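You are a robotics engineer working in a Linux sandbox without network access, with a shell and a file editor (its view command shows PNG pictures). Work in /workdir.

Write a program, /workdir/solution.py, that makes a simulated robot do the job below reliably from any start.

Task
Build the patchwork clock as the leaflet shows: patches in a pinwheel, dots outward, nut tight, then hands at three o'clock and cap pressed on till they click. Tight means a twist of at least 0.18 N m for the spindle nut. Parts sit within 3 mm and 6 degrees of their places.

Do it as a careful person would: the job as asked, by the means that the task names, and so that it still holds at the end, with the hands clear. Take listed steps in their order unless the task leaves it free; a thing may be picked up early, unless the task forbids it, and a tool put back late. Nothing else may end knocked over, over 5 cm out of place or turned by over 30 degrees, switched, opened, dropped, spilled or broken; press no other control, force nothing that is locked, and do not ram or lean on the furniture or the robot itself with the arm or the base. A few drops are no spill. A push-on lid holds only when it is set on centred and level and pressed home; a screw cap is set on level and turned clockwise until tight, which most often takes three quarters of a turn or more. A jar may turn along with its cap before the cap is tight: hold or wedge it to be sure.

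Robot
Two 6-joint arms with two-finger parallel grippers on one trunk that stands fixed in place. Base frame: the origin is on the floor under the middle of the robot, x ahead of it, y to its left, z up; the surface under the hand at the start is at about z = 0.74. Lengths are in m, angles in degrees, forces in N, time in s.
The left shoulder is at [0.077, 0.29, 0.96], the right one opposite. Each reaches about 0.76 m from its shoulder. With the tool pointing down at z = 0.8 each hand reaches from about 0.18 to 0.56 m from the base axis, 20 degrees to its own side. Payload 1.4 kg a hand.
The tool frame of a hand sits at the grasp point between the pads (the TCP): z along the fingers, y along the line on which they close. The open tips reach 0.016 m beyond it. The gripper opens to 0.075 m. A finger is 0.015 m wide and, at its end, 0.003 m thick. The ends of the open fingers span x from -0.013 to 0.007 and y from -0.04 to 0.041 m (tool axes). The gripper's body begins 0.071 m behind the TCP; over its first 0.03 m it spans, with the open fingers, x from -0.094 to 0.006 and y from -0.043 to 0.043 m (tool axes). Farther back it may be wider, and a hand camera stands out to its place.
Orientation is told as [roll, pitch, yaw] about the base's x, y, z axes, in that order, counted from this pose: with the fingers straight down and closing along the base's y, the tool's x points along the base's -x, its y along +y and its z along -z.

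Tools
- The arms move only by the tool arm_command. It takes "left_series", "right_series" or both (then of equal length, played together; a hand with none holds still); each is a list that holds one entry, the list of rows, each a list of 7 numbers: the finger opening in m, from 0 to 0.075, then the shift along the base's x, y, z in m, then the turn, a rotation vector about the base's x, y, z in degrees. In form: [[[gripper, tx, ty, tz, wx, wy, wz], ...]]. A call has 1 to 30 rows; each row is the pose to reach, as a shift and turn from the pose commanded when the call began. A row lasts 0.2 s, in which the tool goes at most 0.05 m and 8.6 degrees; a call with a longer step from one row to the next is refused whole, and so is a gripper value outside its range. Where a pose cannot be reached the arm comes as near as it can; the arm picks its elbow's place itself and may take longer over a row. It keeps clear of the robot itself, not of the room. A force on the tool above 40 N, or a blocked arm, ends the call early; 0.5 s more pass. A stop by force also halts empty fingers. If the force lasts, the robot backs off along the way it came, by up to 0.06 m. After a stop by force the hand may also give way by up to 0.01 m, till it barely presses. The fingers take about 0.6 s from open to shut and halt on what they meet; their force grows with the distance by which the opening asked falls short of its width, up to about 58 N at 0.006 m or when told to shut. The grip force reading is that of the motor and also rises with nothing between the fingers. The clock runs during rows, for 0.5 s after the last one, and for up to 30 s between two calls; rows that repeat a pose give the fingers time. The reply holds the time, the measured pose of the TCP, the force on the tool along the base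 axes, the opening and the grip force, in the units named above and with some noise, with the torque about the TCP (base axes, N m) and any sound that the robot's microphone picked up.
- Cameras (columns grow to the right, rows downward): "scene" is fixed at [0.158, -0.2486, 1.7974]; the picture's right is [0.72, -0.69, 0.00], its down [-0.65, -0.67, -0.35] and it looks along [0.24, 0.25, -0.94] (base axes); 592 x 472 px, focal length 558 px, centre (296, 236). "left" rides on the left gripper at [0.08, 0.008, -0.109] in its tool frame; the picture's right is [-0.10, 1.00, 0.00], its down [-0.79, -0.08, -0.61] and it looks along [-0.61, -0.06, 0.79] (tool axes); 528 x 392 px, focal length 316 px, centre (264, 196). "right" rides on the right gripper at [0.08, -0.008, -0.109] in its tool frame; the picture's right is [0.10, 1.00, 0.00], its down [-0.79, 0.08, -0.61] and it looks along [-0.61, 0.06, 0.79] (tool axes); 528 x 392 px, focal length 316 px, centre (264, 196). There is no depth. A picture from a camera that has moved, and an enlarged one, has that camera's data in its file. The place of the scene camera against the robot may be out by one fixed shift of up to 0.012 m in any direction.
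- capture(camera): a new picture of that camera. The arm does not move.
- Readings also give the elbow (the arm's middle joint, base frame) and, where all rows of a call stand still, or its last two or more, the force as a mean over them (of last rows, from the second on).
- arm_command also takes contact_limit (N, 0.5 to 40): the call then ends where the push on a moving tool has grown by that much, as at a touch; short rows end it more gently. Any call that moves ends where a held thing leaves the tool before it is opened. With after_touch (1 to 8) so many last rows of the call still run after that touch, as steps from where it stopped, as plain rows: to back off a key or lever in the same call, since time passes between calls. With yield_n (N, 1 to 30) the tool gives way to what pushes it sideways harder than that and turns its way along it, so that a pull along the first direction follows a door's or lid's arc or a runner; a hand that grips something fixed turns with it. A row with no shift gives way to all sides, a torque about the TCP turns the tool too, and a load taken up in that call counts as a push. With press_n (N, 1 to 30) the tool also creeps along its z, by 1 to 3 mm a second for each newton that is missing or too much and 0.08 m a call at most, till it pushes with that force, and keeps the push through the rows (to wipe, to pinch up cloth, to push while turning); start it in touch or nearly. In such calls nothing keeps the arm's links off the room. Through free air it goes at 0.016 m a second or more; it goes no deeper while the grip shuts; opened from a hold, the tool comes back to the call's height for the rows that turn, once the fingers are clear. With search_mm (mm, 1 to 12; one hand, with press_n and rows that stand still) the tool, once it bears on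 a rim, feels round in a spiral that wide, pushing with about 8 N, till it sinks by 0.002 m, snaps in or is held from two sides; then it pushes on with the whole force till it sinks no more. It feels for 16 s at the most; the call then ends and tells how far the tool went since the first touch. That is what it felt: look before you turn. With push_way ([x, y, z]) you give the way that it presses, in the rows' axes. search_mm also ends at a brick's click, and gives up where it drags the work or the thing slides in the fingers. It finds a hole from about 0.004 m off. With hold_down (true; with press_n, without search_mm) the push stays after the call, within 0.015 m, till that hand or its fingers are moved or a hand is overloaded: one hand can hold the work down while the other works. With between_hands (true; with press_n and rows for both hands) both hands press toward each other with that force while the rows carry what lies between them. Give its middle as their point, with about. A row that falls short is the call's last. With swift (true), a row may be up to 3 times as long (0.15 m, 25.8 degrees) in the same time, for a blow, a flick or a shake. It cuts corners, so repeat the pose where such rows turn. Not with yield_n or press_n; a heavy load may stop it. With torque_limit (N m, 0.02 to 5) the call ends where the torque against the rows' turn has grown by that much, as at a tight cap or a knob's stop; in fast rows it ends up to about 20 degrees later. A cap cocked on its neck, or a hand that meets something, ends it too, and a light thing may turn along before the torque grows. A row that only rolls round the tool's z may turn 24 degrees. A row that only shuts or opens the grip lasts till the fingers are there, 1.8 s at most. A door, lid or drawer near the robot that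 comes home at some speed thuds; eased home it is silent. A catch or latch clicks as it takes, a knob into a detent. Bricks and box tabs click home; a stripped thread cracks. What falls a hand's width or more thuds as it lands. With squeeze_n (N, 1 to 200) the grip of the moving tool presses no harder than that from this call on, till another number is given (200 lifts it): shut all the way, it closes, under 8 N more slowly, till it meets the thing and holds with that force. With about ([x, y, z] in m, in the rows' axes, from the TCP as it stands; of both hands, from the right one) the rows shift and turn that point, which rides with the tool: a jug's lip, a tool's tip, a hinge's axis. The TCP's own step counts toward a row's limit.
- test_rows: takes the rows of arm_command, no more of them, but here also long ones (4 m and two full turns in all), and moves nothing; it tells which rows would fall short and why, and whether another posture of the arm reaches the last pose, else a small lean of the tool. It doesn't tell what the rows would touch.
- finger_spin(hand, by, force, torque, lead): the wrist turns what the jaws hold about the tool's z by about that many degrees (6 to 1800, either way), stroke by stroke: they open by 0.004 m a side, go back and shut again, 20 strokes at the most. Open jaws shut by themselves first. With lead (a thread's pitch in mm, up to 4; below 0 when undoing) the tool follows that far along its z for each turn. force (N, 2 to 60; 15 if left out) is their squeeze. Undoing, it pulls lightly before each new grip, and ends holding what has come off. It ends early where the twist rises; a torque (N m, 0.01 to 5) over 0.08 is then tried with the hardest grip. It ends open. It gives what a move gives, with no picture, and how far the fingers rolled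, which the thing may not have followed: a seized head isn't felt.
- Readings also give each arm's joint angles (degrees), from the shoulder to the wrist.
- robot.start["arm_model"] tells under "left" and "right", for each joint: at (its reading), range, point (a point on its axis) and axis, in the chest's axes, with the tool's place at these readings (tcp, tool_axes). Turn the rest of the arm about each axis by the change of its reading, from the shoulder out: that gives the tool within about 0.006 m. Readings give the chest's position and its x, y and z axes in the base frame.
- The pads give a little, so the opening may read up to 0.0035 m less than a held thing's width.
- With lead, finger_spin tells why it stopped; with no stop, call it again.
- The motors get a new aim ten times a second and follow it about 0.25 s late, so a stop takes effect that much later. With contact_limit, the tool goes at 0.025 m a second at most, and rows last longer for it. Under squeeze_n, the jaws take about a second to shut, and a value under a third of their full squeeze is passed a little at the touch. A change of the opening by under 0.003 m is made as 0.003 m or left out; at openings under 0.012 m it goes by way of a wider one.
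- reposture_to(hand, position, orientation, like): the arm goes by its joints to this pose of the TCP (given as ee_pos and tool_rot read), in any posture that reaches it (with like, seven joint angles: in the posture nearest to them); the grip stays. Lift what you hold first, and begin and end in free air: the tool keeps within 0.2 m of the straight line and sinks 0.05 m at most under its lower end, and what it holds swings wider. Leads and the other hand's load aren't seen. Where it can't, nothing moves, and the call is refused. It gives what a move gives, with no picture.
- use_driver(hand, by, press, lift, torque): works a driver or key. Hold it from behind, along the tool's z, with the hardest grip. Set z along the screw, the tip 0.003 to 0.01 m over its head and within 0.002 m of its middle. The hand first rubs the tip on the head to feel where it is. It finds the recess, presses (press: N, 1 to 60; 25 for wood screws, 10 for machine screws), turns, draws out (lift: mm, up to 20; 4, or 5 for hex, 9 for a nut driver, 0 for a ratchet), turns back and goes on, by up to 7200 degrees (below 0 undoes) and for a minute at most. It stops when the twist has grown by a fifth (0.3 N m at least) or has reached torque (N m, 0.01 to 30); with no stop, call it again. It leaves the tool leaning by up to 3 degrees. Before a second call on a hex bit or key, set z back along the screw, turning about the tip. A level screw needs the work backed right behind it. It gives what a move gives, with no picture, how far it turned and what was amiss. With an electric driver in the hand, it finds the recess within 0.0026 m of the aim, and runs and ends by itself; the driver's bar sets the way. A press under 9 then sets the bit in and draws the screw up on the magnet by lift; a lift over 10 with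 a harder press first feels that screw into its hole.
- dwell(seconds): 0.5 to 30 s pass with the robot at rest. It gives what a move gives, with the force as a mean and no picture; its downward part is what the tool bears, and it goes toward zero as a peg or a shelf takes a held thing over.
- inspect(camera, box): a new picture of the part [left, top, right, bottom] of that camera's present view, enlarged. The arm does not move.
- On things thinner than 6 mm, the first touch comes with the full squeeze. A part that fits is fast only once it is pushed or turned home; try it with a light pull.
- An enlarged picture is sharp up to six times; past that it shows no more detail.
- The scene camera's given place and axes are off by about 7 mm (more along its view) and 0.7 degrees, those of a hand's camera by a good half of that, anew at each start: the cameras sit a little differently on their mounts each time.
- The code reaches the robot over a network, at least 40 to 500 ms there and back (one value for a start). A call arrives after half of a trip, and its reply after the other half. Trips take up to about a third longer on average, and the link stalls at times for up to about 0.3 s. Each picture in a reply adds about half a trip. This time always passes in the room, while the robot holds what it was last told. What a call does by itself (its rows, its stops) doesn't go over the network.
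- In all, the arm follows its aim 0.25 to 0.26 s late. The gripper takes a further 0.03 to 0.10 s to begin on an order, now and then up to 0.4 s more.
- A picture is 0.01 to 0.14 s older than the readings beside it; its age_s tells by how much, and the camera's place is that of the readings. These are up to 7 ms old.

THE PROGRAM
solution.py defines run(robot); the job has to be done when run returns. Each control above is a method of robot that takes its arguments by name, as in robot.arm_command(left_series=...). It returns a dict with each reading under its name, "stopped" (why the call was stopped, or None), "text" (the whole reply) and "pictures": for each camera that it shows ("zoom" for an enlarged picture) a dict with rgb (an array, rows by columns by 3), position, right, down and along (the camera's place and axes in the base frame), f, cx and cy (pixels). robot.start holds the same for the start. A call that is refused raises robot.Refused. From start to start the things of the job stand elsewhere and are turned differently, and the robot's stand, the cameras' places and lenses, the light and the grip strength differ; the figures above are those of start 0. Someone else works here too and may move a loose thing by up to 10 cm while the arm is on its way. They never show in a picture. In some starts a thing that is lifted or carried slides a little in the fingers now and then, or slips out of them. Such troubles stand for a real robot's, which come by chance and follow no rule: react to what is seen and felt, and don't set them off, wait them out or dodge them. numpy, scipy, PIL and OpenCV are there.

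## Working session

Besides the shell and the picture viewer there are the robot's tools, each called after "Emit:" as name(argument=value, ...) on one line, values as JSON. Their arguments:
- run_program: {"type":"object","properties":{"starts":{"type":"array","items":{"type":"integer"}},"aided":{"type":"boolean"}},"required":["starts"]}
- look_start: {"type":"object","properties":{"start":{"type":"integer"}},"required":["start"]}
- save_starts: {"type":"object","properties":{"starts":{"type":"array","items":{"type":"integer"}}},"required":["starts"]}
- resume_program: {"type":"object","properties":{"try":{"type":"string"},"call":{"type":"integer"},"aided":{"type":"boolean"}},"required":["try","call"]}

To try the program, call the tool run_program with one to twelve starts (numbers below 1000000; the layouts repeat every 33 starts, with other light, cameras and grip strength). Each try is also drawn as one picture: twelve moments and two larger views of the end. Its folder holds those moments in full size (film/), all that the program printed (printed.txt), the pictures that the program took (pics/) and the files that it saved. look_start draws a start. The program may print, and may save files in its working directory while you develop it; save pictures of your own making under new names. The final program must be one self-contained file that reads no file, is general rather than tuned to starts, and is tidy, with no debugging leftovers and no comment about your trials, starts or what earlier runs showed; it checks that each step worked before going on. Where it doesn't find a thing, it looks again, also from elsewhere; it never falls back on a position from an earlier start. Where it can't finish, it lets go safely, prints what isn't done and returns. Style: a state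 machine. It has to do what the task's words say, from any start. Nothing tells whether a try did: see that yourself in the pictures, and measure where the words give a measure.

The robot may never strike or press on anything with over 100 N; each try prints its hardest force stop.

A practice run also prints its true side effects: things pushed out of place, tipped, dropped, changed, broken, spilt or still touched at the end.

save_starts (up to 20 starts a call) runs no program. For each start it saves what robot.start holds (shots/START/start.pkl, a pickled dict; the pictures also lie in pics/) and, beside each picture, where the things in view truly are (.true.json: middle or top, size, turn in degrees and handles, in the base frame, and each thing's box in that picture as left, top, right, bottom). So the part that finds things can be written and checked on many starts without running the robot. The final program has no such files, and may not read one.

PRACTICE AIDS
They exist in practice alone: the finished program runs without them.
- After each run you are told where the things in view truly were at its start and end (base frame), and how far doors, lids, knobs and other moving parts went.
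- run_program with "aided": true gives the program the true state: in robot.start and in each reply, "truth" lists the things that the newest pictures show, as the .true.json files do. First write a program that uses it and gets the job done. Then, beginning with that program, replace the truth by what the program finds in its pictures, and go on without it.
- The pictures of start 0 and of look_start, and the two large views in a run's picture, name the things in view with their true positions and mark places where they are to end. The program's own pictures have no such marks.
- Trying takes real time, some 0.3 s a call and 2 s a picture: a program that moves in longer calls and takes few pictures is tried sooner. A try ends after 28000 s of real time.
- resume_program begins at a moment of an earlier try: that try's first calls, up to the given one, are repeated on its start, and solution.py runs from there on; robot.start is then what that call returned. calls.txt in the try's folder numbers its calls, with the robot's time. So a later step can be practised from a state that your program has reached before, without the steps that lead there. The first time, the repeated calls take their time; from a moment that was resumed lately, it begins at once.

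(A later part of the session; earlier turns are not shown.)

```bash
cd /workdir; cat src/d_arm.py
```

```text
from c_vision import *  #DEV


# ---------------------------------------------------------------- the arms

LOWEST = np.array([-120, -80, 24, -85, -85, -115])
HIGHEST = np.array([120, 112, 168, 85, 85, 115])
# The lead that keeps a joint sliding, and the least one-row pulse that moves it; forward, then backward.
FRICTION = np.array([[0.55, 1.6, 0.85, 1.4, 1.3, 0.9], [0.55, 2.0, 1.2, 1.35, 1.3, 0.95]])
BREAKAWAY = np.array([[0.9, 2.5, 1.3, 1.4, 1.6, 1.1], [0.9, 3.1, 1.5, 1.3, 1.6, 1.1]])
PULSE_GAIN = np.array([0.55, 0.85, 0.85, 0.45, 0.5, 0.55])
STIFFNESS = np.array([80, 80, 80, 10, 10, 10]) * DEG
WIDE_OPEN = 75.0


class Trouble(Exception):
    """A step did not work."""


def linkage(side, q):
    """A point on each joint's axis, the axes, and the tool's pose."""
    R1 = rz(q[0])
    R2 = R1 @ ry(q[1])
    R3 = R2 @ ry(q[2] - 90)
    R4 = R3 @ ry(q[3] - 90)
    R5 = R4 @ rx(q[4])
    R = R5 @ rz(q[5]) @ DOWN
    points = np.cumsum([(60, 300 * side, 960), R1[:, 0] * 20, R2[:, 2] * 264, R3 @ (245, 0, 60),
                        R4[:, 2] * -74, (0, 0, 0), R @ (44, 0, 166.3)], axis=0)
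    return points[:6], np.array([Z, R1[:, 1], R1[:, 1], R1[:, 1], R4[:, 0], R5[:, 2]]), pose(R, points[6])


def forward(side, q):
    return linkage(side, q)[2]


def inverse(side, T):
    """The joint angles that give a pose of the tool, or None if it is too far away."""
    upper, fore = 264, math.hypot(245, 60)
    wrist = T[:3, 3] - T[:3, :3] @ (44, 0, 166.3) - (60, 300 * side, 960)
    swing = math.atan2(wrist[1], wrist[0]) / DEG
    M = rz(-swing) @ T[:3, :3] @ DOWN
    pitch = math.atan2(M[0, 2], M[2, 2])
    out, up = math.hypot(*wrist[:2]) + 74 * math.sin(pitch) - 20, wrist[2] + 74 * math.cos(pitch)
    bend = (out ** 2 + up ** 2 - upper ** 2 - fore ** 2) / (2 * upper * fore)
    if abs(bend) > 1:
        return None
    bend = math.acos(bend)
    shoulder = math.atan2(out, up) - math.atan2(fore * math.sin(bend), upper + fore * math.cos(bend))
    elbow = bend + math.atan2(60, 245)
    return np.array([swing * DEG, shoulder, elbow, pitch + math.pi - shoulder - elbow,
                     math.atan2(-M[1, 2], math.hypot(M[1, 0], M[1, 1])), math.atan2(M[1, 0], M[1, 1])]) / DEG


def jacobian(side, q, point):
    points, axes, _ = linkage(side, q)
    return np.c_[np.cross(axes, point - points) * DEG, axes].T


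def camera_pose(picture):
    u, _, v = np.linalg.svd(np.array([picture["right"], picture["down"], picture["along"]]).T)
    return pose(u @ v, np.array(picture["position"]) * 1000)


class Arm:
    """One arm, steered joint by joint so that each joint's friction can be allowed for."""

    def __init__(self, robot, name):
        self.robot, self.name, self.side = robot, name, 1 if name == "left" else -1
        self.friction, self.breakaway = FRICTION.copy(), BREAKAWAY.copy()
        self.offsets, self.opening, self.clicked = np.zeros(6), WIDE_OPEN, False
        self._read(robot.start)
        self.aim, self.first_picture = self.q, robot.start["pictures"][name]
        self.mount = inv(self.tool) @ camera_pose(self.first_picture)
        self.rest = inverse(self.side, pose(DOWN, (250, 400 * self.side, 970)))

    def _read(self, reply):
        def reading(key):
            return np.array(reply[f"{self.name}_{key}"], float)

        roll, pitch, yaw = reading("tool_rot")
        T = pose(rz(yaw) @ ry(pitch) @ rx(roll) @ DOWN, reading("ee_pos") * 1000)
        q = (np.delete(reading("joint angles"), 2) - (0, 0, 0, 0, 90, 0)) * (-self.side, 1, 1, 1, self.side, self.side)
        J = jacobian(self.side, q, T[:3, 3])
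        self.q = q + np.linalg.solve(J.T @ J + 4 * np.eye(6), J.T @ step_between(forward(self.side, q), T))
        self.width, self.force, self.torque = 1000 * float(reading("grip_width")), reading("ft_force"), reading("ft_torque")
        self.clicked |= "click" in reply["text"].lower()
        heard(self, reply)  #DEV

    @property
    def tool(self):
        return self.tool_at(self.q)

    @property
    def camera(self):
        return self.tool @ self.mount

    def tool_at(self, q):
        return forward(self.side, q + self.offsets)

    def joints_for(self, T):
        q = inverse(self.side, T)
        if q is None or (q - self.offsets < LOWEST).any() or (q - self.offsets > HIGHEST).any():
            return None
        return q - self.offsets

    def jacobian(self, point):
        return jacobian(self.side, self.q + self.offsets, point)

    def lead_for(self, point, force, torque=(0, 0, 0)):
        """How far the joints' aims must lead for a force (N) and a torque (N m) at a point."""
        return self.jacobian(point).T @ np.r_[np.asarray(force) / 1000 / DEG, torque] / STIFFNESS

    def drag(self, direction):
        return np.where(direction > 0, *self.friction) * np.clip(direction / 0.03, -1, 1)

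    def synchronise(self):
        """Aims the arm at where it stands, so that the aim is known."""
        T = forward(self.side, self.q)
        R = T[:3, :3] @ DOWN
        angles = [math.atan2(R[2, 1], R[2, 2]) / DEG, -math.asin(R[2, 0]) / DEG, math.atan2(R[1, 0], R[0, 0]) / DEG]
        self.aim = self.q
        self._read(self.robot.reposture_to(hand=self.name, position=(T[:3, 3] / 1000).tolist(), orientation=angles))

    def spaced(self, start, targets, pace=44.0, turn_pace=7.8):
        """The targets, with rows put between them so that none is too long."""
        rows = []
        for target in targets:
            step = np.abs(target - start).max() / 15
            for q in (start, target):
                speed = jacobian(self.side, q, forward(self.side, q)[:3, 3]) @ (target - start)
                step = max(step, norm(speed[:3]) / pace, norm(speed[3:]) / turn_pace)
            rows += list(np.linspace(start, target, int(step) + 2)[1:])
            start = target
        return rows

    def play(self, aims, **options):
        """Aims the joints at each of the given angles in turn, a row each."""
        aims = self.spaced(self.aim, np.clip(aims, LOWEST - 3, HIGHEST + 3))
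        while aims:
            start, rows = forward(self.side, self.aim), []
            while aims and len(rows) < 30 and not (rows and norm(rows[-1][4:]) > 165):
                self.aim = aims.pop(0)
                step = step_between(start, forward(self.side, self.aim))
                rows.append([self.opening / 1000, *(step[:3] / 1000).tolist(), *step[3:].tolist()])
            reply = self.robot.arm_command(**{f"{self.name}_series": [rows]}, **options)
            self._read(reply)
            if reply["stopped"]:
                self.synchronise()
                raise Trouble(f"the {self.name} arm was stopped: {reply['stopped']}")

    def glide(self, targets, pace=30.0, free=True):
        """Moves through joint targets with a lead against friction, which moves in free air refine."""
        path = np.array(self.spaced(self.q, targets, pace, 6.5))
        steps = np.diff(path, axis=0, prepend=[self.q])
        aims = [q + self.drag(step) for q, step in zip(path, steps)]
        self.play([self.q + 0.7 * self.drag(steps[0])] + aims + [aims[-1], path[-1]])
        if free:
            for joint in np.flatnonzero(np.abs(steps[-3:].sum(0)) * (np.abs(steps[-1]) > 0.1) > 1):
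                way = int(steps[-1, joint] < 0)
                self.friction[way, joint] += 0.25 * np.clip((path[-1] - self.q)[joint] * (1 - 2 * way), -0.6, 0.6)
            self.friction = np.clip(self.friction, 0.4 * FRICTION, 1.8 * FRICTION)

    def line_to(self, T, pace=12.0, free=True):
        start = self.tool
        step = step_between(start, T)
        shares = np.linspace(0, 1, int(max(norm(step[:3]) / pace, norm(step[3:]) / 6)) + 2)[1:]
        path = [inverse(self.side, stepped(start, step * share)) for share in shares]
        if any(q is None for q in path):
            raise Trouble("a straight move is out of reach")
        self.glide([q - self.offsets for q in path], pace * 1.2, free)

    def nudge(self, change, free=True):
        """Moves joints by less than their dead bands, with a pulse of one row."""
        start, sign = self.q, np.sign(change) * (np.abs(change) > 0.025)
        self.play([start, start + sign * (np.where(sign > 0, *self.breakaway) + np.abs(change) / PULSE_GAIN),
                   start + change])
        if free:
            for joint in np.flatnonzero(sign):
                short = (start + change - self.q)[joint] * sign[joint] / PULSE_GAIN[joint]
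                self.breakaway[int(sign[joint] < 0), joint] += 0.5 * np.clip(short, -0.6, 0.6)
            self.breakaway = np.clip(self.breakaway, 0.5 * BREAKAWAY, 1.9 * BREAKAWAY)

    def correct(self, point, error, tolerance, free=True):
        """Moves a point that rides with the tool by a small step, with the finest joints that will do."""
        J, wanted = self.jacobian(point) / tolerance[:, None], error / tolerance
        for joints in ([3, 4], [3, 4, 5], [0, 3, 4, 5], [1, 3, 4], [1, 3, 4, 5], [0, 1, 3, 4, 5], list(range(6))):
            change, A = np.zeros(6), J[:, joints]
            change[joints] = np.linalg.solve(A.T @ A + 0.01 * np.eye(len(joints)), A.T @ wanted)
            if np.abs(J @ change - wanted).max() < 0.85:
                break
        if np.abs(change).max() > 1.5:
            self.glide([self.q + change], 8, free)
        else:
            self.nudge(change, free)

    def open_to(self, opening):
        self.opening = min(opening, WIDE_OPEN)
        self.play([self.q] * 3)

    def grip(self, squeeze):
        self.opening = 0.0
        self.play([self.q] * 7, squeeze_n=squeeze)

    def _view(self, picture):
        return View(picture, self.camera, gripper_hulls(self.width, inv(self.mount)))

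    def look(self):
        return self._view(self.robot.capture(camera=self.name)["pictures"][self.name])

    def zoom(self, points, margin):
        """An enlarged picture that holds some points of the room and a margin round them."""
        full, points = self.first_picture, apply(inv(self.camera), points)
        centre = np.array([full["cx"], full["cy"]])
        pixels = full["f"] * points[:, :2] / np.maximum(points[:, 2:], 1) + centre
        half = np.ptp(pixels, axis=0) / 2 + margin * full["f"] / max(points[:, 2].mean(), 1)
        half = centre * np.clip((half / centre).max(), 1 / 6, 1)
        middle = np.clip((pixels.min(0) + pixels.max(0)) / 2, half, 2 * centre - half)
        box = [round(value) for value in (*(middle - half), *(middle + half))]
        return self._view(self.robot.inspect(camera=self.name, box=box)["pictures"]["zoom"])


def fit_offsets(arms, sightings):
    """Sets the joint offsets and camera tilts with which all sightings of the clock agree; gives the misfit."""
    tips = pose(p=15 * Z)

    def settings(x, arm):
        own = x[4:].reshape(2, 9)[arms.index(arm)]
        return own[:6], tips @ pose(turn(own[6:])) @ inv(tips) @ arm.mount

    def residuals(x):
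        clock, rows = pose(rz(x[3]), x[:3] + CLOCK_FLOOR * Z), []
        for arm, q, T in sightings:
            offsets, mount = settings(x, arm)
            rows += list(step_between(clock, forward(arm.side, q + offsets) @ mount @ T) * (1, 1, 1, 4, 4, 4))
        return np.r_[rows, x[2] / 0.3, x[4:] / np.tile([2] * 6 + [0.4] * 3, 2)]

    if any(sum(seen is arm for seen, _, _ in sightings) < 2 for arm in arms):
        raise Trouble("too few views of the clock")
    arm, q, T = sightings[0]
    first = arm.tool_at(q) @ arm.mount @ T
    result = least_squares(residuals, np.r_[first[:2, 3], 0, yaw_of(first), np.zeros(18)], loss="soft_l1", f_scale=2)
    for arm in arms:
        arm.offsets, arm.mount = settings(result.x, arm)
    note("offsets", result.x, result.fun[:6 * len(sightings)].reshape(-1, 6).std(0))  #DEV
    return np.abs(result.fun[:6 * len(sightings)]).max()
```

```bash
cd /workdir; cat src/e_world.py
```

```text
from d_arm import *  #DEV


# ---------------------------------------------------------------- the parts and the bench

class Part:
    """A part, where it is (None while that is unknown) and how it is gripped and seated."""

    def __init__(self, kind, name, shape, seats, tips, entry, symmetry=360):
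        self.kind, self.name, self.shape = kind, name, shape
        self.seats = seats          # poses in the clock's frame, any of which will do
        self.tips = tips            # height of the fingertips over its foot
        self.entry = entry          # height over its seat at which it first meets the clock
        self.symmetry = symmetry    # the turn after which it looks the same; 0 if it is round
        self.body = shape.pieces[-1].corners
        self.hub = self.body.mean(0)
        self.T = self.on_clock = self.last_seen = None
        self.done, self.attempts, self.relays, self.failed_grasps = False, 0, 0, []

    def resting_rotations(self, tumbled):
        if tumbled:
            leans = [rx(90), rx(180)]
            if self.symmetry == 360:
                leans += [rx(-90), rx(135), rx(-135), ry(90), ry(-90), ry(18), ry(-18), rx(18), rx(-18)]
        elif self.kind == "hand":
            leans = [rx(a) for a in (0, 40, -40, 90, -90, 180)] + [ry(20), ry(-25)]
        else:
            leans = [rx(a) for a in ((0, 43, -43) if self.kind == "strip" else (0,))]
        return [rz(yaw) @ lean for lean in leans for yaw in range(0, 360 if tumbled else self.symmetry or 1, 10)]

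    def turned_like(self, T, other):
        """Of the poses that look the same as T, the one nearest to another."""
        yaw = yaw_of(inv(T) @ other)
        return T @ pose(rz(yaw - wrap(yaw, self.symmetry) if self.symmetry else yaw))

    def upright(self, T):
        """The square and the nut are alike on both faces."""
        if self.kind in ("square", "nut") and T[2, 2] < 0:
            return T @ pose(rx(180), 2 * self.shape.middle)
        return T


def parts_in_order():
    def seats(x, y, z, yaws):
        return [pose(rz(yaw), rz(yaw) @ (x, y, z)) for yaw in yaws]

    quarters, all_round = range(0, 360, 90), range(0, 360, 15)
    return [
        Part("square", "centre square", square_shape(), seats(0, 0, 0, quarters), 6, SPINDLE_TOP, 90),
        *[Part("strip", f"strip {i + 1}", strip_shape(), seats(PITCH, 0, 0, quarters), 1.5, 6) for i in range(4)],
        *[Part("patch", f"{colour} patch", patch_shape(colour), seats(PITCH, PITCH, 0, [-90 * i]), 9.5, 8)
          for i, colour in enumerate(("red", "teal", "yellow", "blue"))],
        Part("nut", "nut", nut_shape(), seats(0, 0, 18, all_round), 1.5, SPINDLE_TOP - 18, 0),
        Part("hand", "hour hand", hand_shape(9, 3.84, 32.7, 6.5, 46.5), seats(0, 0, 29, [-90]), 1.5,
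             SPINDLE_TOP - 29),
        Part("hand", "minute hand", hand_shape(8, 2.86, 49.2, 4, 69), seats(0, 0, 39, [0]), 1.5, SPINDLE_TOP - 39),
        Part("cap", "cap", cap_shape(), seats(0, 0, 49, all_round), 1.5, SPINDLE_TOP - 49, 0),
    ]


class Slab:
    """A level board or bar on which parts lie."""

    def __init__(self, T, half):
        self.T, self.half = T, np.array(half, float)
        across = [np.linspace(-half, half, int(half / 2) + 1) for half in self.half]
        self.skin = apply(T, at_height(np.array(list(itertools.product(*across))), 0))

    def level(self, points, margin):
        inside = (np.abs(apply(inv(self.T), points)[:, :2]) < self.half + margin).all(1)
        return np.where(inside, self.T[2, 3], TABLE)


class Bench:
    """What is known of the things on the table."""

    CELLS = np.mgrid[150:750:2.0, -550:600:2.0, TABLE + 6:TABLE + 7].T[0].swapaxes(0, 1)
    TAB = at_height(np.array(list(itertools.product((97, 101), (-10, -7, 7, 10)))), -7)

    def __init__(self):
        self.parts, self.clock_shape = parts_in_order(), clock_shape()
        self.clock, self.tab_votes = None, np.zeros(4)
        self.slabs, self.board_edges = [], np.zeros((2, *self.CELLS.shape[:2]), np.float32)

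    def pose_of(self, part):
        return part.T if part.on_clock is None else self.clock @ part.on_clock

    def bodies(self, but=None):
        things = [(part.shape, self.pose_of(part)) for part in self.parts] + [(self.clock_shape, self.clock)]
        return [(shape, T) for shape, T in things if T is not None and shape is not but]

    def hulls(self, but, near, radius=150):
        return [hull for shape, T in self.bodies(but) if norm(T[:3, 3] - near) < radius for hull in shape.hulls(T)]

    def obstacles(self, but=None):
        return np.vstack([apply(T, shape.skin) for shape, T in self.bodies(but)] + [slab.skin for slab in self.slabs])

    def level(self, points, margin=0.0):
        return np.max([np.full(len(points), TABLE)] + [slab.level(points, margin) for slab in self.slabs], axis=0)

    def over_clock(self, point, margin=0.0):
        return np.abs(apply(inv(self.clock), point)[:2]).max() < 82 + margin

    def near_leaflet(self, points):
        """The leaflet leans back behind the parts board."""
        return (points[:, 0] > self.slabs[1].T[0, 3] + 200 + 0.25 * (points[:, 2] - TABLE)).any()

    def free_seats(self, part):
        taken = [other.on_clock for other in self.parts if other.done and other.kind == part.kind == "strip"]
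        return [seat for seat in part.seats if all(norm(seat[:3, 3] - T[:3, 3]) > 10 for T in taken)]

    # The clock

    def track_clock(self, view, slack=5.0):
        """Fits the clock near where it is thought to be."""
        view = view.behind(self.hulls(self.clock_shape, self.clock[:3, 3]))
        fit = Fit(view, self.clock_shape, inv(view.camera) @ self.clock, slack, (slack, 1.0))
        show("clock", fit)  #DEV
        if fit.score < 0.55 or fit.share_seen < 0.06:
            return None
        self.clock = levelled(fit.in_room)
        return fit

    def find_clock(self, view):
        """Looks for the clock anywhere in a view."""
        fit = clock_fit(view, self.clock_shape)
        if fit:
            quarters = round(((0 if self.clock is None else yaw_of(self.clock)) - yaw_of(fit.in_room)) / 90)
            fit.T = fit.T @ pose(rz(90 * quarters))
            self.clock = levelled(fit.in_room)
        show("find clock", *[fit] if fit else [], view=view)  #DEV
        return fit

    def note_tab(self, fit):
        for quarter in range(4):
            points = apply(fit.in_room @ pose(rz(90 * quarter)), self.TAB)
            self.tab_votes[quarter] += (fit.view.shows(points) * (fit.view.colour_at("red", points) - 0.4)).mean()

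    # The boards

    def note_boards(self, view):
        cells = self.CELLS.reshape(-1, 3)
        image = sample(view.image, view.project(apply(inv(view.camera), self.CELLS))) + 10
        rays = unit(apply(inv(view.camera), cells))
        clock = self.clock_shape.pieces[-1].moved(inv(view.camera) @ self.clock)
        seen = (view.shows(cells) & np.isinf(clock.entry(rays, 3))).reshape(image.shape[:2])
        seen = cv2.erode(seen.astype(np.uint8), np.ones((5, 5), np.uint8))
        self.board_edges += edge_field(np.log(image[..., 0]) - 0.7 * np.log(image[..., 2]), seen, 0.02), seen

    def map_boards(self):
        """The patch board lies left of the clock; the parts board, with a bar along its near side, right of it."""
        field = cv2.GaussianBlur(self.board_edges[0] / (self.board_edges[1] + 0.5), (0, 0), 0.8)
        middles, self.slabs = self.CELLS[80:-80, 80:-80], []
        for half, side in ((100, 1), (115, -1)):
            found = []
            for yaw in range(-20, 21):
                outline = rectangle(half, half) @ rz(yaw)[:2, :2].T / 2 + 80
                drawn = cv2.fillConvexPoly(np.zeros((161, 161), np.float32),
                                           np.rint(outline[:, ::-1] * 8).astype(np.int32), 1, shift=3)
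                match = cv2.matchTemplate(field, drawn, cv2.TM_CCORR)
                match *= (middles[..., 1] - self.clock[1, 3]) * side > 80
                found.append((match.max(), yaw, tuple(middles.reshape(-1, 3)[match.argmax()])))
            _, yaw, middle = max(found)
            self.slabs.append(Slab(pose(rz(yaw), middle), (half, half)))
            note("board", max(found)[0], yaw, np.array(middle))  #DEV
        self.slabs.append(Slab(self.slabs[1].T @ pose(p=(-95, 0, 7)), (11, 101)))

    # The loose parts

    def scan(self, arm, wanted=None):
        """Checks the things that an arm's camera shows, and looks there for the missing ones."""
        view = arm.look()
        if view.shows(apply(self.clock, RIM_DOTS)).sum() >= 4 and not self.track_clock(view):
            self.find_clock(view)
        for part in self.parts:
            if part.T is not None and part.on_clock is None and view.shows(apply(part.T, part.shape.corners)).all():
                behind = view.behind(self.hulls(part.shape, part.T[:3, 3]))
                fit = Fit(behind, part.shape, inv(view.camera) @ part.T, 5, (4, 3))
                if fit.score < 0.4 and fit.share_seen > 0.8:
                    note("lost", part.name, fit.score)  #DEV
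                    part.T, part.last_seen = None, part.T[:3, 3]
        for colour in dict.fromkeys(part.shape.colour for part in self.missing()):
            tumbled = wanted is not None and wanted.shape.colour == colour
            area = np.prod(np.ptp(self.missing(colour)[0].shape.corners, axis=0)[:2])
            places = spots(view, colour, TABLE + 14, 0.07 * area, 2.5 * area)
            for place in [place for place in places if on_bench(place) and not self.explained(view, place, colour)][:6]:
                if self.missing(colour) and not self.explained(view, place, colour):
                    self.identify(arm, place, self.missing(colour), tumbled)
        show("scan", view=view)  #DEV
        return view

    def missing(self, colour=None):
        return [part for part in self.parts if self.pose_of(part) is None and colour in (None, part.shape.colour)]

    def explained(self, view, place, colour):
        """Whether a spot of colour belongs to a thing that is known already."""
        hulls = [Hull(apply(T, shape.corners)) for shape, T in self.bodies(self.clock_shape)
                 if shape.colour == colour or not self.over_clock(T[:3, 3])]
        hulls += self.clock_shape.hulls(self.clock)[:3]
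        into_camera = inv(view.camera)
        ray = unit(apply(into_camera, place))[None]
        return np.isfinite(first_hit([hull.moved(into_camera) for hull in hulls], ray, 2))[0]

    def identify(self, arm, place, candidates, tumbled):
        """Takes a close look at a place and records the candidate that lies there, if any."""
        view = arm.zoom(place[None], 0.75 * max(part.shape.span for part in candidates) + 6)
        found = []
        for part in {part.shape.span: part for part in reversed(candidates)}.values():
            behind = view.behind(self.hulls(part.shape, place))
            for lean in {False, tumbled}:
                starts = guesses(view, part.shape, place, part.resting_rotations(lean))
                fits = [Fit(behind, part.shape, T, 3) for T in starts[:8 if lean or part.kind == "hand" else 3]]
                fit = max(fits, key=by_score)
                if fit.score > 0.3:
                    fit = polished(fit)
                    height = apply(fit.in_room, part.shape.corners)[:, 2].min() - TABLE
                    highest = 75 if self.over_clock(fit.in_room[:3, 3], 10) else 22
                    note("identify", part.name, lean, fit.score, fit.share_seen, height, fit.in_room[:3, 3], tilt_of(fit.in_room))  #DEV
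                    if fit.share_seen > 0.7 and -9 < height < highest:
                        found.append((fit.score - 0.05 * lean, fit, part))
        score, fit, part = max(found, key=lambda entry: entry[0], default=(0, None, None))
        show("identify " + candidates[0].name, *[fit] if fit else [], view=view)  #DEV
        if score > 0.5:
            part.T = self.rested(part, part.upright(fit.in_room), view.camera[:3, 3])

    def rested(self, part, T, eye):
        """A seen pose, moved along the line of sight until the part rests on what is under it."""
        if tilt_of(T) < 4:
            T = pose(turn_onto(T[:3, 2], Z) @ T[:3, :3], T[:3, 3])
        if not self.slabs or self.over_clock(T[:3, 3], 10):
            return T
        points, sight = apply(T, part.shape.skin), eye - T[:3, 3]
        rises = [(self.level(points, margin) - points[:, 2]).max() for margin in (-3, 3)]
        return shifted(T, sight / sight[2] * np.clip(np.clip(0, *rises), -7, 7))
```

```bash
cd /workdir; cat src/f_plan.py; cat dev/devsol.py; cat src/trace_dev.py
```

```text
from e_world import *  #DEV


# ---------------------------------------------------------------- planning

HOVER = 32.0
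RELAY_COST = 3.0
PITCHES = (-20, -10, 0, 6, 12, 18, 24, 30, 36, 42)
FINGER_Z, FINGER_REAR, FINGER_THICKNESS = np.array(FINGER_SECTIONS)[::-1].T


def gripper_corners(opening):
    half = [(x, opening / 2 + y, z) for z, rear, thick in FINGER_SECTIONS
            for x in (rear, FINGER_FRONT) for y in (0, thick)]
    half = np.array(half + [(6, 48, -57), (-94, 48, -57), (99, 32, -94), (113, 32, -114)])
    return np.r_[half, half * (1, -1, 1)]


def clearance(T, narrowest, widest, points):
    """How far the gripper stays from some points while its fingers move between two openings."""
    x, y, z = apply(inv(T), points).T
    y = np.abs(y)
    finger = np.max([x - FINGER_FRONT, 0.75 * (np.interp(z, FINGER_Z, FINGER_REAR) - x), narrowest / 2 - y,
                     y - widest / 2 - np.interp(z, FINGER_Z, FINGER_THICKNESS), z - FINGER_Z[-1]], axis=0)
    palm = np.max([np.abs(x + 44) - 53, y - 51, z + 54], axis=0)
    camera = np.max([np.abs(x - 56) - 60, y - 36, z + 88], axis=0)
    return np.min([finger, palm, camera], initial=50)


def grasp_pose(part, azimuth, pitch, along=0.0):
    """The tool in the part's frame; the azimuth is the way that the camera faces."""
    R = ry(-pitch) @ DOWN
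    lowest = min((R @ (x, 0, FINGER_Z[-1]))[2] for x in (FINGER_FRONT, FINGER_REAR[-1]))
    pad = R @ (0.5 + max(pitch, 0) / 12, 0, 12)
    return pose(rz(azimuth)) @ pose(R, (along - pad[0], 0, part.tips - lowest))


def width_across(part, grasp):
    return np.ptp(part.body @ grasp[:3, 1])


@dataclass
class Choice:
    """An arm, a pose (its meaning is the planner's), the opening that has room there, and a cost."""
    cost: float = math.inf
    arm: Arm = None
    T: np.ndarray = None
    opening: float = WIDE_OPEN


def cheapest(choices):
    return min(choices, key=lambda choice: choice.cost, default=Choice())


class Planner:
    """Weighs the ways to take one part and to put it somewhere."""

    def __init__(self, bench, arms, part):
        self.bench, self.arms, self.part = bench, arms, part
        self.points = bench.obstacles(part.shape)
        self._near = {}

    def strain(self, arm, T):
        """The cost of a tool pose for its nearness to the ends of the joints' ranges."""
        q = arm.joints_for(T)
        if q is None or T[1, 3] * arm.side < -230:
            return math.inf
        return 2.5 * np.exp(-np.minimum(q - LOWEST, HIGHEST - q) / (5, 5, 8, 4, 5, 5)).sum()

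    def room(self, T, width, rise):
        """The cost of a tool pose and of the way to it for their nearness to things, and the best opening."""
        key = tuple(np.rint(T[:2, 3] / 40))
        if key not in self._near:
            self._near[key] = self.points[norm(self.points[:, :2] - np.multiply(key, 40), axis=1) < 140]
        points, found = self._near[key], []
        corners = apply(T, gripper_corners(width + 10))
        if corners[:, 2].min() < TABLE - 0.5 or self.bench.near_leaflet(corners):
            return math.inf, 0
        points = points[points[:, 2] > corners[:, 2].min() - 0.5]
        for spare, penalty in ((8, 0), (5, 0.3), (3, 1.0)):
            opening = min(width + 2 * spare, WIDE_OPEN)
            gap = min(clearance(shifted(T, rise * share), width, opening, points) for share in (0, 0.35))
            found.append((penalty + 4 * math.exp(-gap / 1.5) if gap > -1.5 else math.inf, opening))
            if gap > 4:
                break
        return min(found)

    def grasps(self, any_way=False):
        """Grasps with their costs; any_way adds those that are only fit for moving the part about."""
        part = self.part
        azimuths = {"square": range(0, 360, 90), "patch": range(0, 360, 90),
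                    "strip": range(0, 360, 90 if any_way else 180),
                    "hand": (0, 12, -12, 25, -25, 180, 168, 192, 155, 205)}.get(part.kind, range(0, 360, 15))
        for azimuth, pitch in itertools.product(azimuths, PITCHES):
            for along in (0, -10) if part.kind in ("strip", "patch") and not any_way else (0,):
                grasp = grasp_pose(part, azimuth, pitch, along)
                yield ((pitch - 6) / 26) ** 2 if any_way else self.unfitness(grasp) - along / 25, grasp

    def unfitness(self, grasp):
        """The cost of seating a part with a grasp that gives the camera a poor view of it."""
        pitch = math.atan2(-grasp[2, 0], -grasp[2, 2]) / DEG
        askew = abs(math.asin(np.clip(grasp[0, 1], -1, 1))) / DEG
        if self.part.kind == "strip" and askew > 30:
            return math.inf
        return ((pitch - 6) / 14) ** 2 + (self.part.kind == "hand") * (askew / 35) ** 2

    def taking(self, arm, T, grasp):
        """The best way to close on the part at a pose; the choice's pose is the tool's in the part's frame."""
        tool, width, found = T @ grasp, width_across(self.part, grasp), []
        slope = math.asin(tool[2, 1]) / DEG
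        pivot = pose(p=apply(tool, 12 * Z))
        for roll, lift in [(0, 0)] if tilt_of(T) < 1 else itertools.product((0, slope / 2, slope), (0, 2.5)):
            rolled = pivot @ pose(turn(unit(np.cross(Z, tool[:3, 1])) * roll), lift * Z) @ inv(pivot) @ tool
            rise = way_out(rolled)
            cost = (roll / 12) ** 2 + lift / 4 + (angle(rolled[:3, 2], -Z) / 50) ** 2 + self.strain(arm, rolled)
            if cost < math.inf and self.strain(arm, shifted(rolled, rise)) < math.inf:
                crowding, opening = self.room(rolled, width + 9 * abs(roll) * DEG, rise)
                found.append(Choice(cost + crowding, arm, inv(T) @ rolled, opening))
        return cheapest(found)

    def seating(self, arm, grasp):
        """The best seat for the part when it is held so; the choice's pose is the seat."""
        width, found = width_across(self.part, grasp), []
        for seat in self.bench.free_seats(self.part):
            tool, rise = self.bench.clock @ seat @ grasp, (self.part.entry + 14) * Z
            cost = self.strain(arm, shifted(tool, rise))
            if cost < math.inf:
                found.append((max(cost, self.strain(arm, tool)), seat, tool))
        best = Choice()
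        for cost, seat, tool in sorted(found, key=lambda entry: entry[0]):
            if cost + 0.05 < best.cost:
                crowding, opening = self.room(tool, width, 30 * Z)
                best = cheapest([best, Choice(cost + crowding, arm, seat, opening)])
        return best

    @cached_property
    def seatable(self):
        """Each arm and grasp with which the part could be seated, with its cost."""
        found, known = [], {}
        for arm, (cost, grasp) in itertools.product(self.arms, self.grasps()):
            key = (arm.name, round(grasp[2, 0], 3)) if self.part.symmetry < 360 else len(known)
            if key not in known:
                known[key] = self.seating(arm, grasp).cost
            found.append((cost + known[key], arm, grasp))
        return sorted((entry for entry in found if entry[0] < math.inf), key=lambda entry: entry[0])

    def direct(self, T, limit=math.inf):
        """The best way to take the part from a pose straight to its seat."""
        best = Choice()
        for cost, arm, grasp in self.seatable:
            if cost + 0.1 < min(best.cost, limit):
                choice = self.taking(arm, T, grasp)
                best = cheapest([best, replace(choice, cost=choice.cost + cost + self.shunned(arm, grasp))])
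        return best

    def shunned(self, arm, grasp):
        return sum(1.5 for name, failed in self.part.failed_grasps
                   if name == arm.name and norm(step_between(failed, grasp)[3:]) < 20)

    def free_places(self):
        """Level places with room round them, those that are easiest for both arms first."""
        cells = np.array(list(itertools.product(range(240, 500, 20), range(-200, 320, 20), [TABLE])), float)
        things = self.points[self.points[:, 2] > TABLE + 6.5]
        gaps = cKDTree(things[:, :2]).query(cells[:, :2])[0] - norm(self.part.shape.corners[:, :2], axis=1).max()
        levels = np.array([self.bench.level(cells, margin) for margin in (-28, 28)])
        cells[:, 2] = levels[0]
        costs = np.hypot(cells[:, 0] - 60, np.abs(cells[:, 1]) + 300) / 40 + 6 * np.exp(-gaps / 20)
        places = []
        for i in np.argsort(costs):
            if gaps[i] > 10 and levels[0, i] == levels[1, i] and not self.bench.over_clock(cells[i]):
                if len(places) < 3 and all(norm(cells[i] - place) > 65 for place in places):
                    places.append(cells[i])
        return places

    @cached_property
    def stages(self):
        """Poses on the table from which the part could go straight to its seat, with the cost of that."""
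        foot = self.part.shape.corners[:, 2].min()
        poses = [pose(rz(yaw), place - foot * Z) for place in self.free_places()
                 for yaw in range(0, self.part.symmetry or 1, 30)]
        found = [(self.direct(T).cost, T) for T in poses]
        return sorted(((cost, T @ pose(rz(yaw))) for cost, T in found if cost < math.inf
                       for yaw in range(0, 360, self.part.symmetry or 30)), key=lambda entry: entry[0])

    def staging(self, arm, grasp):
        """The best place to set the part down when it is held so; the choice's pose is the part's."""
        best, lowest = Choice(), apply(grasp, gripper_corners(width_across(self.part, grasp) + 10))[:, 2].min()
        for cost, T in self.stages:
            tool = T @ grasp
            tool[2, 3] += max(0, TABLE + 1 - T[2, 3] - lowest)
            cost += self.strain(arm, tool)
            if cost + 0.1 < best.cost and self.strain(arm, shifted(tool, way_out(tool))) < math.inf:
                crowding, opening = self.room(tool, width_across(self.part, grasp), way_out(tool))
                best = cheapest([best, Choice(cost + crowding, arm, T, opening)])
        return best

    def first_grasp(self):
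        """The grasp that begins the best way to the seat, straight or by a stage on the table."""
        best = self.direct(self.part.T)
        if self.seatable and best.cost > self.seatable[0][0] + RELAY_COST * (1 + self.part.relays):
            takings = []
            for arm, (cost, grasp) in itertools.product(self.arms, self.grasps(True)):
                choice = self.taking(arm, self.part.T, grasp)
                cost += choice.cost + self.shunned(arm, grasp) + RELAY_COST * (1 + self.part.relays)
                takings.append((replace(choice, cost=cost), grasp))
            for choice, grasp in sorted(takings, key=lambda entry: entry[0].cost):
                if self.stages and choice.cost + self.stages[0][0] + 0.2 < best.cost:
                    best = cheapest([best, replace(choice, cost=choice.cost + self.staging(choice.arm, grasp).cost)])
        return best


def way_out(tool):
    """The step from a grasp to the pose from which it is approached."""
    return HOVER * unit(Z - 2 * tool[:3, 2])


def viewpoint(arm, target, distance, swing=0.0, roll=0.0, pitch=0.0):
    """Joint angles at which an arm's camera sees a point above its fingertips, leaning out as far as it must."""
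    heading = math.atan2(target[1] - 300 * arm.side, target[0] - 60) / DEG
    sight = arm.mount[:3, :3] @ unit(np.array([0, -0.25, 1]))
    for ease, lean in itertools.product((1, 0.6, 0), (0, 6, -6, 12, -12, 18, -20, 24, 30, 36)):
        R = rz(heading + ease * swing) @ ry(-pitch - lean) @ rx(ease * roll) @ DOWN
        T = pose(R, target - R @ (arm.mount[:3, 3] + distance * sight))
        T[2, 3] = max(T[2, 3], CLOCK_FLOOR + SPINDLE_TOP + 55)
        q = arm.joints_for(T)
        if q is not None and T[1, 3] * arm.side > -180 and 200 < T[0, 3] < 570:
            return q
    return None
import os
os.environ['OPENBLAS_NUM_THREADS']='1'
import sys,traceback
sys.path.insert(0,'/workdir/src')
from g_job import *
def main(robot,resume=None,hook=None,after=None,pics=True):
    robot=Counted(robot);TR['pics']=pics;TR['hook']=hook
    try:
        if resume: job,state=restore(resume,robot)
        else: job=Job(robot);state=job.begin
        if after: after(job,state)
        else: job.run(state)
    except StopIteration: pass
    except Exception:
        note(traceback.format_exc());print(traceback.format_exc()[-600:])
    note('END',TR['t'])
import numpy as np, cv2, os, time, pickle
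np.set_printoptions(precision=2,suppress=True,linewidth=250)
TR={'f':None,'calls':0,'t':0,'n':0,'truth':{}}
def note(*a):
    if TR['f'] is None: TR['f']=open('trace.txt','w',buffering=1)
    print(f"[{TR['calls']}]",*[f'{x:.2f}' if isinstance(x,float) else x for x in a],file=TR['f'])
def heard(arm,reply):
    TR['t']=reply.get('time_s')
    for l in reply['text'].split('\n'):
        if l and not l.startswith(('left_','right_','time_s','chest','left joints allow','right joints allow')): note('   TEXT',l[:400])
def show(tag,*fits,view=None):
    if not TR.get('pics'): return
    v=view or fits[0].view;im=v.rgb.copy()
    for k,f in enumerate(fits):
        e=f.edges
        for u,q,d in zip(e.pixels,e.quality,e.offset):
            im[int(round(u[1])),int(round(u[0]))]=c=(0,255,255) if q>.15 and abs(d)<1.5*f.noise else (255,0,255)
            if v.f>400: cv2.circle(im,tuple(int(x) for x in np.rint(u*8)),5,c,-1,cv2.LINE_AA,3)
    t=f"{TR['calls']} {tag} "+' '.join(f'{f.score:.2f}' for f in fits)
    cv2.putText(im,t,(3,385),0,.5,(0,0,0),3);cv2.putText(im,t,(3,385),0,.5,(255,255,255))
    os.makedirs('dbg',exist_ok=True);TR['n']+=1
    cv2.imwrite(f"dbg/{TR['calls']:04d}_{TR['n']%100:02d}_{tag.replace(' ','-')}.jpg",im[...,::-1],[cv2.IMWRITE_JPEG_QUALITY,90,cv2.IMWRITE_JPEG_SAMPLING_FACTOR,cv2.IMWRITE_JPEG_SAMPLING_FACTOR_444])
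def keep(tag,**kw):
    if not TR.get('pics'): return
    os.makedirs('keep',exist_ok=True)
    for k,v in kw.items():
        if hasattr(v,'rgb'): kw[k]=dict(rgb=v.rgb,f=v.f,cx=v.centre[0]+.5,cy=v.centre[1]+.5,camera=v.camera,gripper=[(h.corners,h.planes) for h in v.gripper],blockers=[(h.corners,h.planes) for h in v.blockers])
    pickle.dump(kw,open(f"keep/{TR['calls']:04d}_{tag.replace(' ','-')}.pkl",'wb'))
class Counted:
    def __init__(s,robot): s._r=robot;s.start=robot.start;s.Refused=robot.Refused
    def __getattr__(s,k):
        f=getattr(s._r,k)
        def g(**kw):
            TR['calls']+=1;r=f(**kw)
            for t in r.get('truth') or []: TR['truth'][t['name']]=t
            return r
        return g
class _P(pickle.Pickler):
    def persistent_id(s,o): return 'robot' if isinstance(o,Counted) else None
def checkpoint(job,state):
    note('STATE',state.__name__,'t',TR['t'],'cpu',time.process_time())
    os.makedirs('ck',exist_ok=True)
    for a in job.arms: a.first_picture={k:v for k,v in a.first_picture.items() if k!='rgb'}
    with open(f"ck/{TR['calls']:04d}_{state.__name__}.pkl",'wb') as f: _P(f).dump(job)
    if TR.get('hook'): TR['hook'](job,state)
def restore(path,robot):
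    class U(pickle.Unpickler):
        def persistent_load(s,i): return robot
    job=U(open(path,'rb')).load();n,st=os.path.basename(path)[:-4].split('_',1);TR['calls']=int(n)
    import e_world
    for p,q in zip(job.bench.parts,e_world.parts_in_order()):
        for k,v in vars(q).items():
            if k in('shape','seats','tips','entry','body','hub') or not hasattr(p,k): setattr(p,k,v)
    fresh=e_world.Bench()
    for k,v in vars(fresh).items():
        if k.endswith('shape') or not hasattr(job.bench,k): setattr(job.bench,k,v)
    if robot is not None:
        import g_job
        st0=robot.start;robot.start=pickle.load(open('/workdir/shots/0/start.pkl','rb'));j=g_job.Job(robot);robot.start=st0
        for o,n in [(job,j)]+list(zip(job.arms,j.arms)):
            for k,v in vars(n).items():
                if not hasattr(o,k): setattr(o,k,v)
    return job,getattr(job,st,None)
def dump_world(job):
    from a_geometry import yaw_of,tilt_of,apply
    for p in job.bench.parts:
        note('   ',p.name,*((apply(p.T,p.shape.middle),yaw_of(p.T),tilt_of(p.T)) if p.T is not None else ('missing',)))
def tell_choice(job,tag,c,T):
    if c.arm is None: return note(tag,'none')
    note(tag,c.arm.name,float(c.cost),'open',float(c.opening),c.T[:3,3],*(('q',c.arm.joints_for(T@c.T),'pitch',float(np.degrees(np.arctan2(-c.T[2,0],-c.T[2,2])))) if T is not None else ()))
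```

```bash
cd /workdir; cat src/g_job.py
```

```text
from f_plan import *  #DEV


# ---------------------------------------------------------------- the job

SQUEEZE = 35
MOST_ATTEMPTS = 12
CALIBRATION_VIEWS = [(330, 0, 0, 0), (280, 55, 8, 10), (290, 80, -12, -5), (270, 5, 0, 25),
                     (280, -55, -8, 10), (290, -80, 12, -5)]


class Job:
    """A state machine: each state is a method that does one step and returns the next state."""

    def __init__(self, robot):
        self.robot, self.bench = robot, Bench()
        self.arms = [Arm(robot, "left"), Arm(robot, "right")]
        self.arm = self.part = self.choice = self.held = self.sighted = None
        self.calibrations = 0

    def run(self, state):
        while state:
            checkpoint(self, state)  #DEV
            try:
                state = state()
            except (Trouble, self.robot.Refused) as trouble:
                note("TROUBLE", trouble)  #DEV
                state = self.recover

    # Moving about

    def use(self, arm):
        """Parks the other arm if it was at work."""
        if self.arm not in (None, arm):
            self.travel(self.arm.rest)
        self.arm = arm

    def rising(self, q):
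        """Joint angles from q upward until the gripper and its load clear everything on the table."""
        arm, path = self.arm, [q]
        corners = gripper_corners(arm.width)
        if self.held is not None:
            corners = np.r_[corners, apply(self.held, self.part.shape.corners)]
        for _ in range(20):
            tool = arm.tool_at(path[-1])
            points = apply(tool, corners)
            apart = 0 if self.bench.clock is None else norm((points - self.bench.clock[:3, 3])[:, :2], axis=1)
            lack = (np.interp(apart, (130, 200), (TABLE + 112, TABLE + 65)) - points[:, 2]).max()
            if lack < 2:
                break
            rise = min(lack, 20)
            q = arm.joints_for(shifted(tool, rise * Z))
            if q is None:
                q = path[-1] + np.eye(6)[1] * rise / jacobian(arm.side, path[-1], tool[:3, 3])[2, 1]
            path.append(q)
        return path

    def travel(self, goal):
        if goal is None:
            raise Trouble("a pose is out of reach")
        up, down = self.rising(self.arm.q), self.rising(goal)
        across = [self.rising(q)[-1] for q in self.arm.spaced(up[-1], down[-1:], 34, 6)]
        self.arm.glide(up[1:] + across + down[-2::-1], 38)

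    def steer(self, measure, tolerance, tries=12):
        """Corrects the arm until measure() gives a point and an error within the tolerance."""
        tolerance = np.array(tolerance, float)
        for _ in range(tries):
            point, error = measure()
            note("  steer", error)  #DEV
            if (np.abs(error) < tolerance).all():
                return True
            self.arm.correct(point, error, tolerance)
        return (np.abs(measure()[1]) < 2 * tolerance).all()

    def steer_tool(self, T, tolerance):
        return self.steer(lambda: (self.arm.tool[:3, 3], step_between(self.arm.tool, T)), tolerance)

    def look_at(self, arm, target, *how):
        q = viewpoint(arm, np.array(target, float), *how)
        if q is not None:
            self.use(arm)
            arm.opening = WIDE_OPEN
            self.travel(q)
        return q is not None

    # Seeing at close range

    def see(self, T, slack, margin=8.0, spread=(4, 4)):
        """Fits the present part near a pose in an enlarged picture."""
        shape = self.part.shape
        view = self.arm.zoom(apply(T, shape.corners), margin).behind(self.bench.hulls(shape, T[:3, 3]))
        fit = Fit(view, shape, inv(view.camera) @ T, slack, spread)
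        if fit.score < 0.55 or slack > 2:
            fit = polished(fit)
        show(self.part.name, fit)  #DEV
        return fit

    def see_held(self, slack=1.5):
        fit = self.see(self.arm.tool @ self.held, slack)
        seen = self.arm.mount @ fit.T
        note("  held", fit.score, fit.share_seen, step_between(self.held, seen), "w", self.arm.width)  #DEV
        if self.arm.width < width_across(self.part, inv(self.held)) - 6:
            raise Trouble(f"the {self.part.name} is not in the fingers")
        if fit.score > 0.4:
            self.held = seen
        return fit

    def see_clock(self):
        """The clock's pose as the working arm's camera sees it now."""
        view = self.arm.look()
        if self.held is not None:
            view.gripper = view.gripper + self.part.shape.hulls(inv(self.arm.mount) @ self.held)
        fit = self.bench.track_clock(view, 3) or self.bench.track_clock(view, 10) or self.bench.find_clock(view)
        if not fit:
            raise Trouble("the clock is not where it was")
        return fit

    # States

    def begin(self):
        for arm in self.arms:
            arm.synchronise()
            arm.glide([arm.rest])
        return self.calibrate

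    def calibrate(self):
        """Learns each camera's mount from its fingers, and the joints' offsets from views of the clock."""
        bench, sightings = self.bench, []
        for arm in self.arms:
            self.seek_clock(arm)
            nominal, tips = inv(arm.mount), []
            for how in CALIBRATION_VIEWS:
                if self.look_at(arm, bench.clock[:3, 3], *how):
                    view = arm.look()
                    clock = bench.find_clock(view)
                    if clock:
                        bench.note_tab(clock)
                        sightings.append((arm, arm.q, clock.T))
                    view.blockers = []
                    fingers = Fit(view, fingers_shape(arm.width), nominal, 8, (6, 0.2))
                    if fingers.score > 0.6:
                        tips.append(fingers.T[:3, 3])
                        arm.mount = inv(pose(nominal[:3, :3], np.median(tips, axis=0)))
            note("mount", len(tips), np.median(tips, axis=0) - nominal[:3, 3], np.std(tips, axis=0))  #DEV
        misfit = fit_offsets(self.arms, sightings)
        quarters = bench.tab_votes.argmax()
        arm, q, T = sightings[-1]
        bench.clock = levelled(arm.tool_at(q) @ arm.mount @ T) @ pose(rz(90 * quarters))
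        bench.tab_votes = np.roll(bench.tab_votes, -quarters)
        note("calibrated", len(sightings), misfit, bench.tab_votes, bench.clock[:3, 3], yaw_of(bench.clock))  #DEV
        self.calibrations += 1
        return self.calibrate if (misfit > 4 or bench.tab_votes[0] < 0.3) and self.calibrations < 3 else self.survey

    def seek_clock(self, arm):
        places = [] if self.bench.clock is None else [self.bench.clock[:2, 3]]
        places += itertools.product((450, 570, 330), (50, 200, -100))
        for swing, place in itertools.product((0, 40), places):
            if self.look_at(arm, (*place, CLOCK_FLOOR), 350, swing) and self.bench.find_clock(arm.look()):
                return
        raise Trouble("the clock is nowhere to be seen")

    def survey(self):
        """Maps the boards and the parts on either side of the clock."""
        bench = self.bench
        for arm in reversed(self.arms):
            for ahead in (-120, -20, 70):
                if self.look_at(arm, bench.clock[:3, 3] + (ahead, 230 * arm.side, -20), 340):
                    bench.note_boards(bench.scan(arm))
        bench.map_boards()
        for part in bench.parts:
            if part.T is not None:
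                part.T = bench.rested(part, part.T, part.T[:3, 3] + Z)
        dump_world(self)  #DEV
        return self.choose

    def choose(self):
        """Takes up the leaflet's next step."""
        self.part = next((part for part in self.bench.parts if not part.done), None)
        if self.part is None:
            return self.finish
        self.part.attempts += 1
        note("PART", self.part.name, self.part.attempts)  #DEV
        if self.part.attempts > MOST_ATTEMPTS:
            return self.finish
        return self.find if self.part.T is None else self.plan

    def find(self):
        """Searches the table for the part, beginning where it was last known to be."""
        part, bench = self.part, self.bench
        last = part.last_seen
        if last is None:
            last = bench.clock[:3, 3] + Y * (230 if part.kind == "patch" else -230)
        grid = np.array(list(itertools.product((230, 360, 490, 620), (-450, -280, -100, 100, 280, 450))))
        grid = grid[np.argsort(norm(grid - last[:2], axis=1))]
        looks = [(last[:2], 240, swing) for swing in (0, 50, -50)]
        looks += [(place, 300, swing) for swing in (0, 45) for place in grid]
        for place, distance, swing in looks:
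            arm = self.arm if self.arm.side * place[1] > -40 else self.arms[int(place[1] < 0)]
            if self.look_at(arm, (*place, TABLE + 10), distance, swing):
                bench.scan(arm, part)
                if part.T is not None:
                    return self.plan
        return self.finish

    def plan(self):
        self.choice = Planner(self.bench, self.arms, self.part).first_grasp()
        tell_choice(self, "plan", self.choice, self.part.T)  #DEV
        if self.choice.arm is None:
            raise Trouble(f"there is no way to take the {self.part.name}")
        return self.approach

    def approach(self):
        """Hovers over the part and checks that it, and what is round it, are where they were."""
        part, bench, choice = self.part, self.bench, self.choice
        arm, planned = choice.arm, part.T
        part.last_seen, tool = planned[:3, 3], planned @ choice.T
        self.use(arm)
        arm.opening = WIDE_OPEN
        self.travel(arm.joints_for(shifted(tool, way_out(tool))))
        bench.scan(arm, part)
        if part.T is None:
            return self.choose
        fit = self.see(part.T, 5, 12, (6, 6))
        if fit.score < 0.45:
            part.T = None
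            return self.choose
        self.sighted = part.turned_like(fit.in_room, planned)
        part.T = bench.rested(part, self.sighted, arm.camera[:3, 3])
        change = step_between(planned, part.T)
        note("approach", fit.score, change, step_between(part.T, self.sighted))  #DEV
        crowding, _ = Planner(bench, self.arms, part).room(part.T @ choice.T, width_across(part, choice.T),
                                                           way_out(tool))
        return self.choose if norm(change[:3]) > 10 or norm(change[3:]) > 10 or crowding > choice.cost + 2 else self.pick

    def pick(self):
        """Lowers the open fingers round the part by sight, grips it and lifts it."""
        arm, part, grasp = self.arm, self.part, self.choice.T
        rise = way_out(part.T @ grasp)

        def goal(share):
            return shifted(pose(part.T[:3, :3], apply(self.sighted, part.hub) - part.T[:3, :3] @ part.hub) @ grasp,
                           rise * share)

        def measure(share):
            fit = self.see(self.sighted, 2, spread=(2, 1.5))
            if fit.score > 0.4:
                self.sighted = part.turned_like(fit.in_room, part.T)
            elif share:
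                raise Trouble(f"the {part.name} is not where it was")
            tip = pose(p=12 * Z)
            return apply(arm.tool, 12 * Z), step_between(arm.tool @ tip, goal(share) @ tip)

        above = (part.body[:, 2].max() - part.tips + 6) / rise[2]
        arm.opening = self.choice.opening
        arm.line_to(goal(above))
        self.steer(lambda: measure(above), (1.5, 1.5, 3, 2, 2, 2))
        arm.line_to(goal(0.03), 6)
        self.steer(lambda: measure(0), (0.9, 0.9, 0.9, 2.5, 2.5, 1.5))
        self.held = inv(arm.tool) @ self.sighted
        arm.grip(SQUEEZE)
        part.T = None
        centred = turn_onto(self.held[:3, 2], unit(self.held[:3, 2] * (1, 0, 1))) @ self.held[:3, :3]
        self.held = pose(centred, apply(self.held, part.hub) * (1, 0, 1) - centred @ part.hub)
        arm.line_to(shifted(arm.tool, 0.8 * rise), free=False)
        if self.see_held(4).score < 0.4:
            raise Trouble(f"the {part.name} does not sit in the fingers as it should")
        return self.carry

    def carry(self):
        """Decides from the way the part sits in the fingers whether it can go to its seat."""
        planner, grasp = Planner(self.bench, self.arms, self.part), inv(self.held)
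        seating = planner.seating(self.arm, grasp)
        seating.cost += planner.unfitness(grasp)
        tell_choice(self, "seating", seating, None)  #DEV
        if seating.cost > (planner.seatable[0][0] if planner.seatable else 0) + RELAY_COST * (1 + self.part.relays):
            self.choice = planner.staging(self.arm, grasp)
            tell_choice(self, "staging", self.choice, None)  #DEV
            if self.choice.cost + RELAY_COST * (1 + self.part.relays) < seating.cost:
                return self.set_down
        if seating.cost == math.inf:
            raise Trouble(f"there is nowhere to put the {self.part.name}")
        self.choice = seating
        return self.seat

    def set_down(self):
        """Sets the part on the table, to be taken again in a better way."""
        arm, part = self.arm, self.part
        tool = self.choice.T @ inv(self.held)
        tool[2, 3] += max(0, TABLE + 0.5 - apply(tool, gripper_corners(arm.width))[:, 2].min())
        rise = way_out(tool)
        self.travel(arm.joints_for(shifted(tool, rise)))
        self.see_held(3)
        part.last_seen = tool[:3, 3]
        arm.line_to(shifted(tool, 4 * Z), 8)
        self.steer_tool(shifted(tool, 3 * Z), (4, 4, 1.5, 1.5, 1.5, 3))
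        arm.line_to(shifted(arm.tool, (tool[2, 3] - arm.tool[2, 3] - 0.5) * Z), 2, free=False)
        landed = arm.tool @ self.held
        note("set down", step_between(self.choice.T, landed))  #DEV
        self.let_go(self.choice.opening, rise)
        part.T = pose(rz(yaw_of(landed)), (*landed[:2, 3], self.choice.T[2, 3]))
        part.relays += 1
        return self.choose

    def let_go(self, opening, rise):
        self.arm.open_to(opening)
        self.held = None
        self.arm.line_to(shifted(self.arm.tool, rise), 8, free=False)

    def seat_error(self):
        """Sees the held part and the clock; gives the part's foot and its step to the seat."""
        self.see_held()
        clock, here = self.see_clock().in_room, self.arm.tool @ self.held
        foot = pose(p=Z * self.part.shape.corners[:, 2].min())
        goal = self.part.turned_like(clock @ self.choice.T, here)
        return (here @ foot)[:3, 3], step_between(here @ foot, goal @ foot)

    def seat(self):
        """Brings the part over its seat and lowers it there by sight."""
        arm, part, bench = self.arm, self.part, self.bench
        tool = bench.clock @ self.choice.T @ inv(self.held)
        hover = arm.joints_for(shifted(tool, (part.entry + 14) * Z))
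        self.travel(hover)
        part.last_seen = tool[:3, 3]
        self.see_held(4)
        stalls, lowest = 0, math.inf
        for _ in range(50):
            point, error = self.seat_error()
            height, aside = -error[2], norm(error[:2])
            gap = height - part.entry
            note("  seat", error, "gap", gap, "F", arm.force, "clock", bench.clock[:3, 3])  #DEV
            if height < 0.8:
                break
            allowed = 0.5 + 0.12 * max(gap - 1, 0)
            aligned = aside < allowed and np.abs(error[3:]).max() < 1.6
            drop = min(height + 0.5, 6) if gap < -1.5 else max(1.5, 0.7 * gap) * aligned
            stalls = stalls + (drop > 0) if height > lowest - 0.3 else 0
            lowest = min(lowest, height)
            if stalls > 5:
                note("stalled")  #DEV
                break
            error[2] = -drop
            slack = 1 + max(gap - 3, 0) / 6
            tilt = 0.7 if gap > 6 else 1.5
            arm.correct(point, error, np.array([0.25 * slack, 0.25 * slack, 0.6 * slack + (drop == 0) * 0.5, tilt, tilt, 0.8]),
                        gap > 2)
        return self.release

    def release(self):
        part = self.part
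        self.let_go(self.choice.opening, 25 * Z)
        self.arm.open_to(WIDE_OPEN)
        clock = self.see_clock().in_room
        fit = self.see(clock @ self.choice.T, 4)
        part.on_clock = inv(clock) @ fit.in_room
        note("RESULT", part.name, fit.score, step_between(self.choice.T, part.on_clock))  #DEV
        part.done = True
        return self.choose

    def recover(self):
        return None

    def finish(self):
        self.travel(self.arm.rest)
        return None


def run(robot):
    job = Job(robot)
    job.run(job.begin)
```

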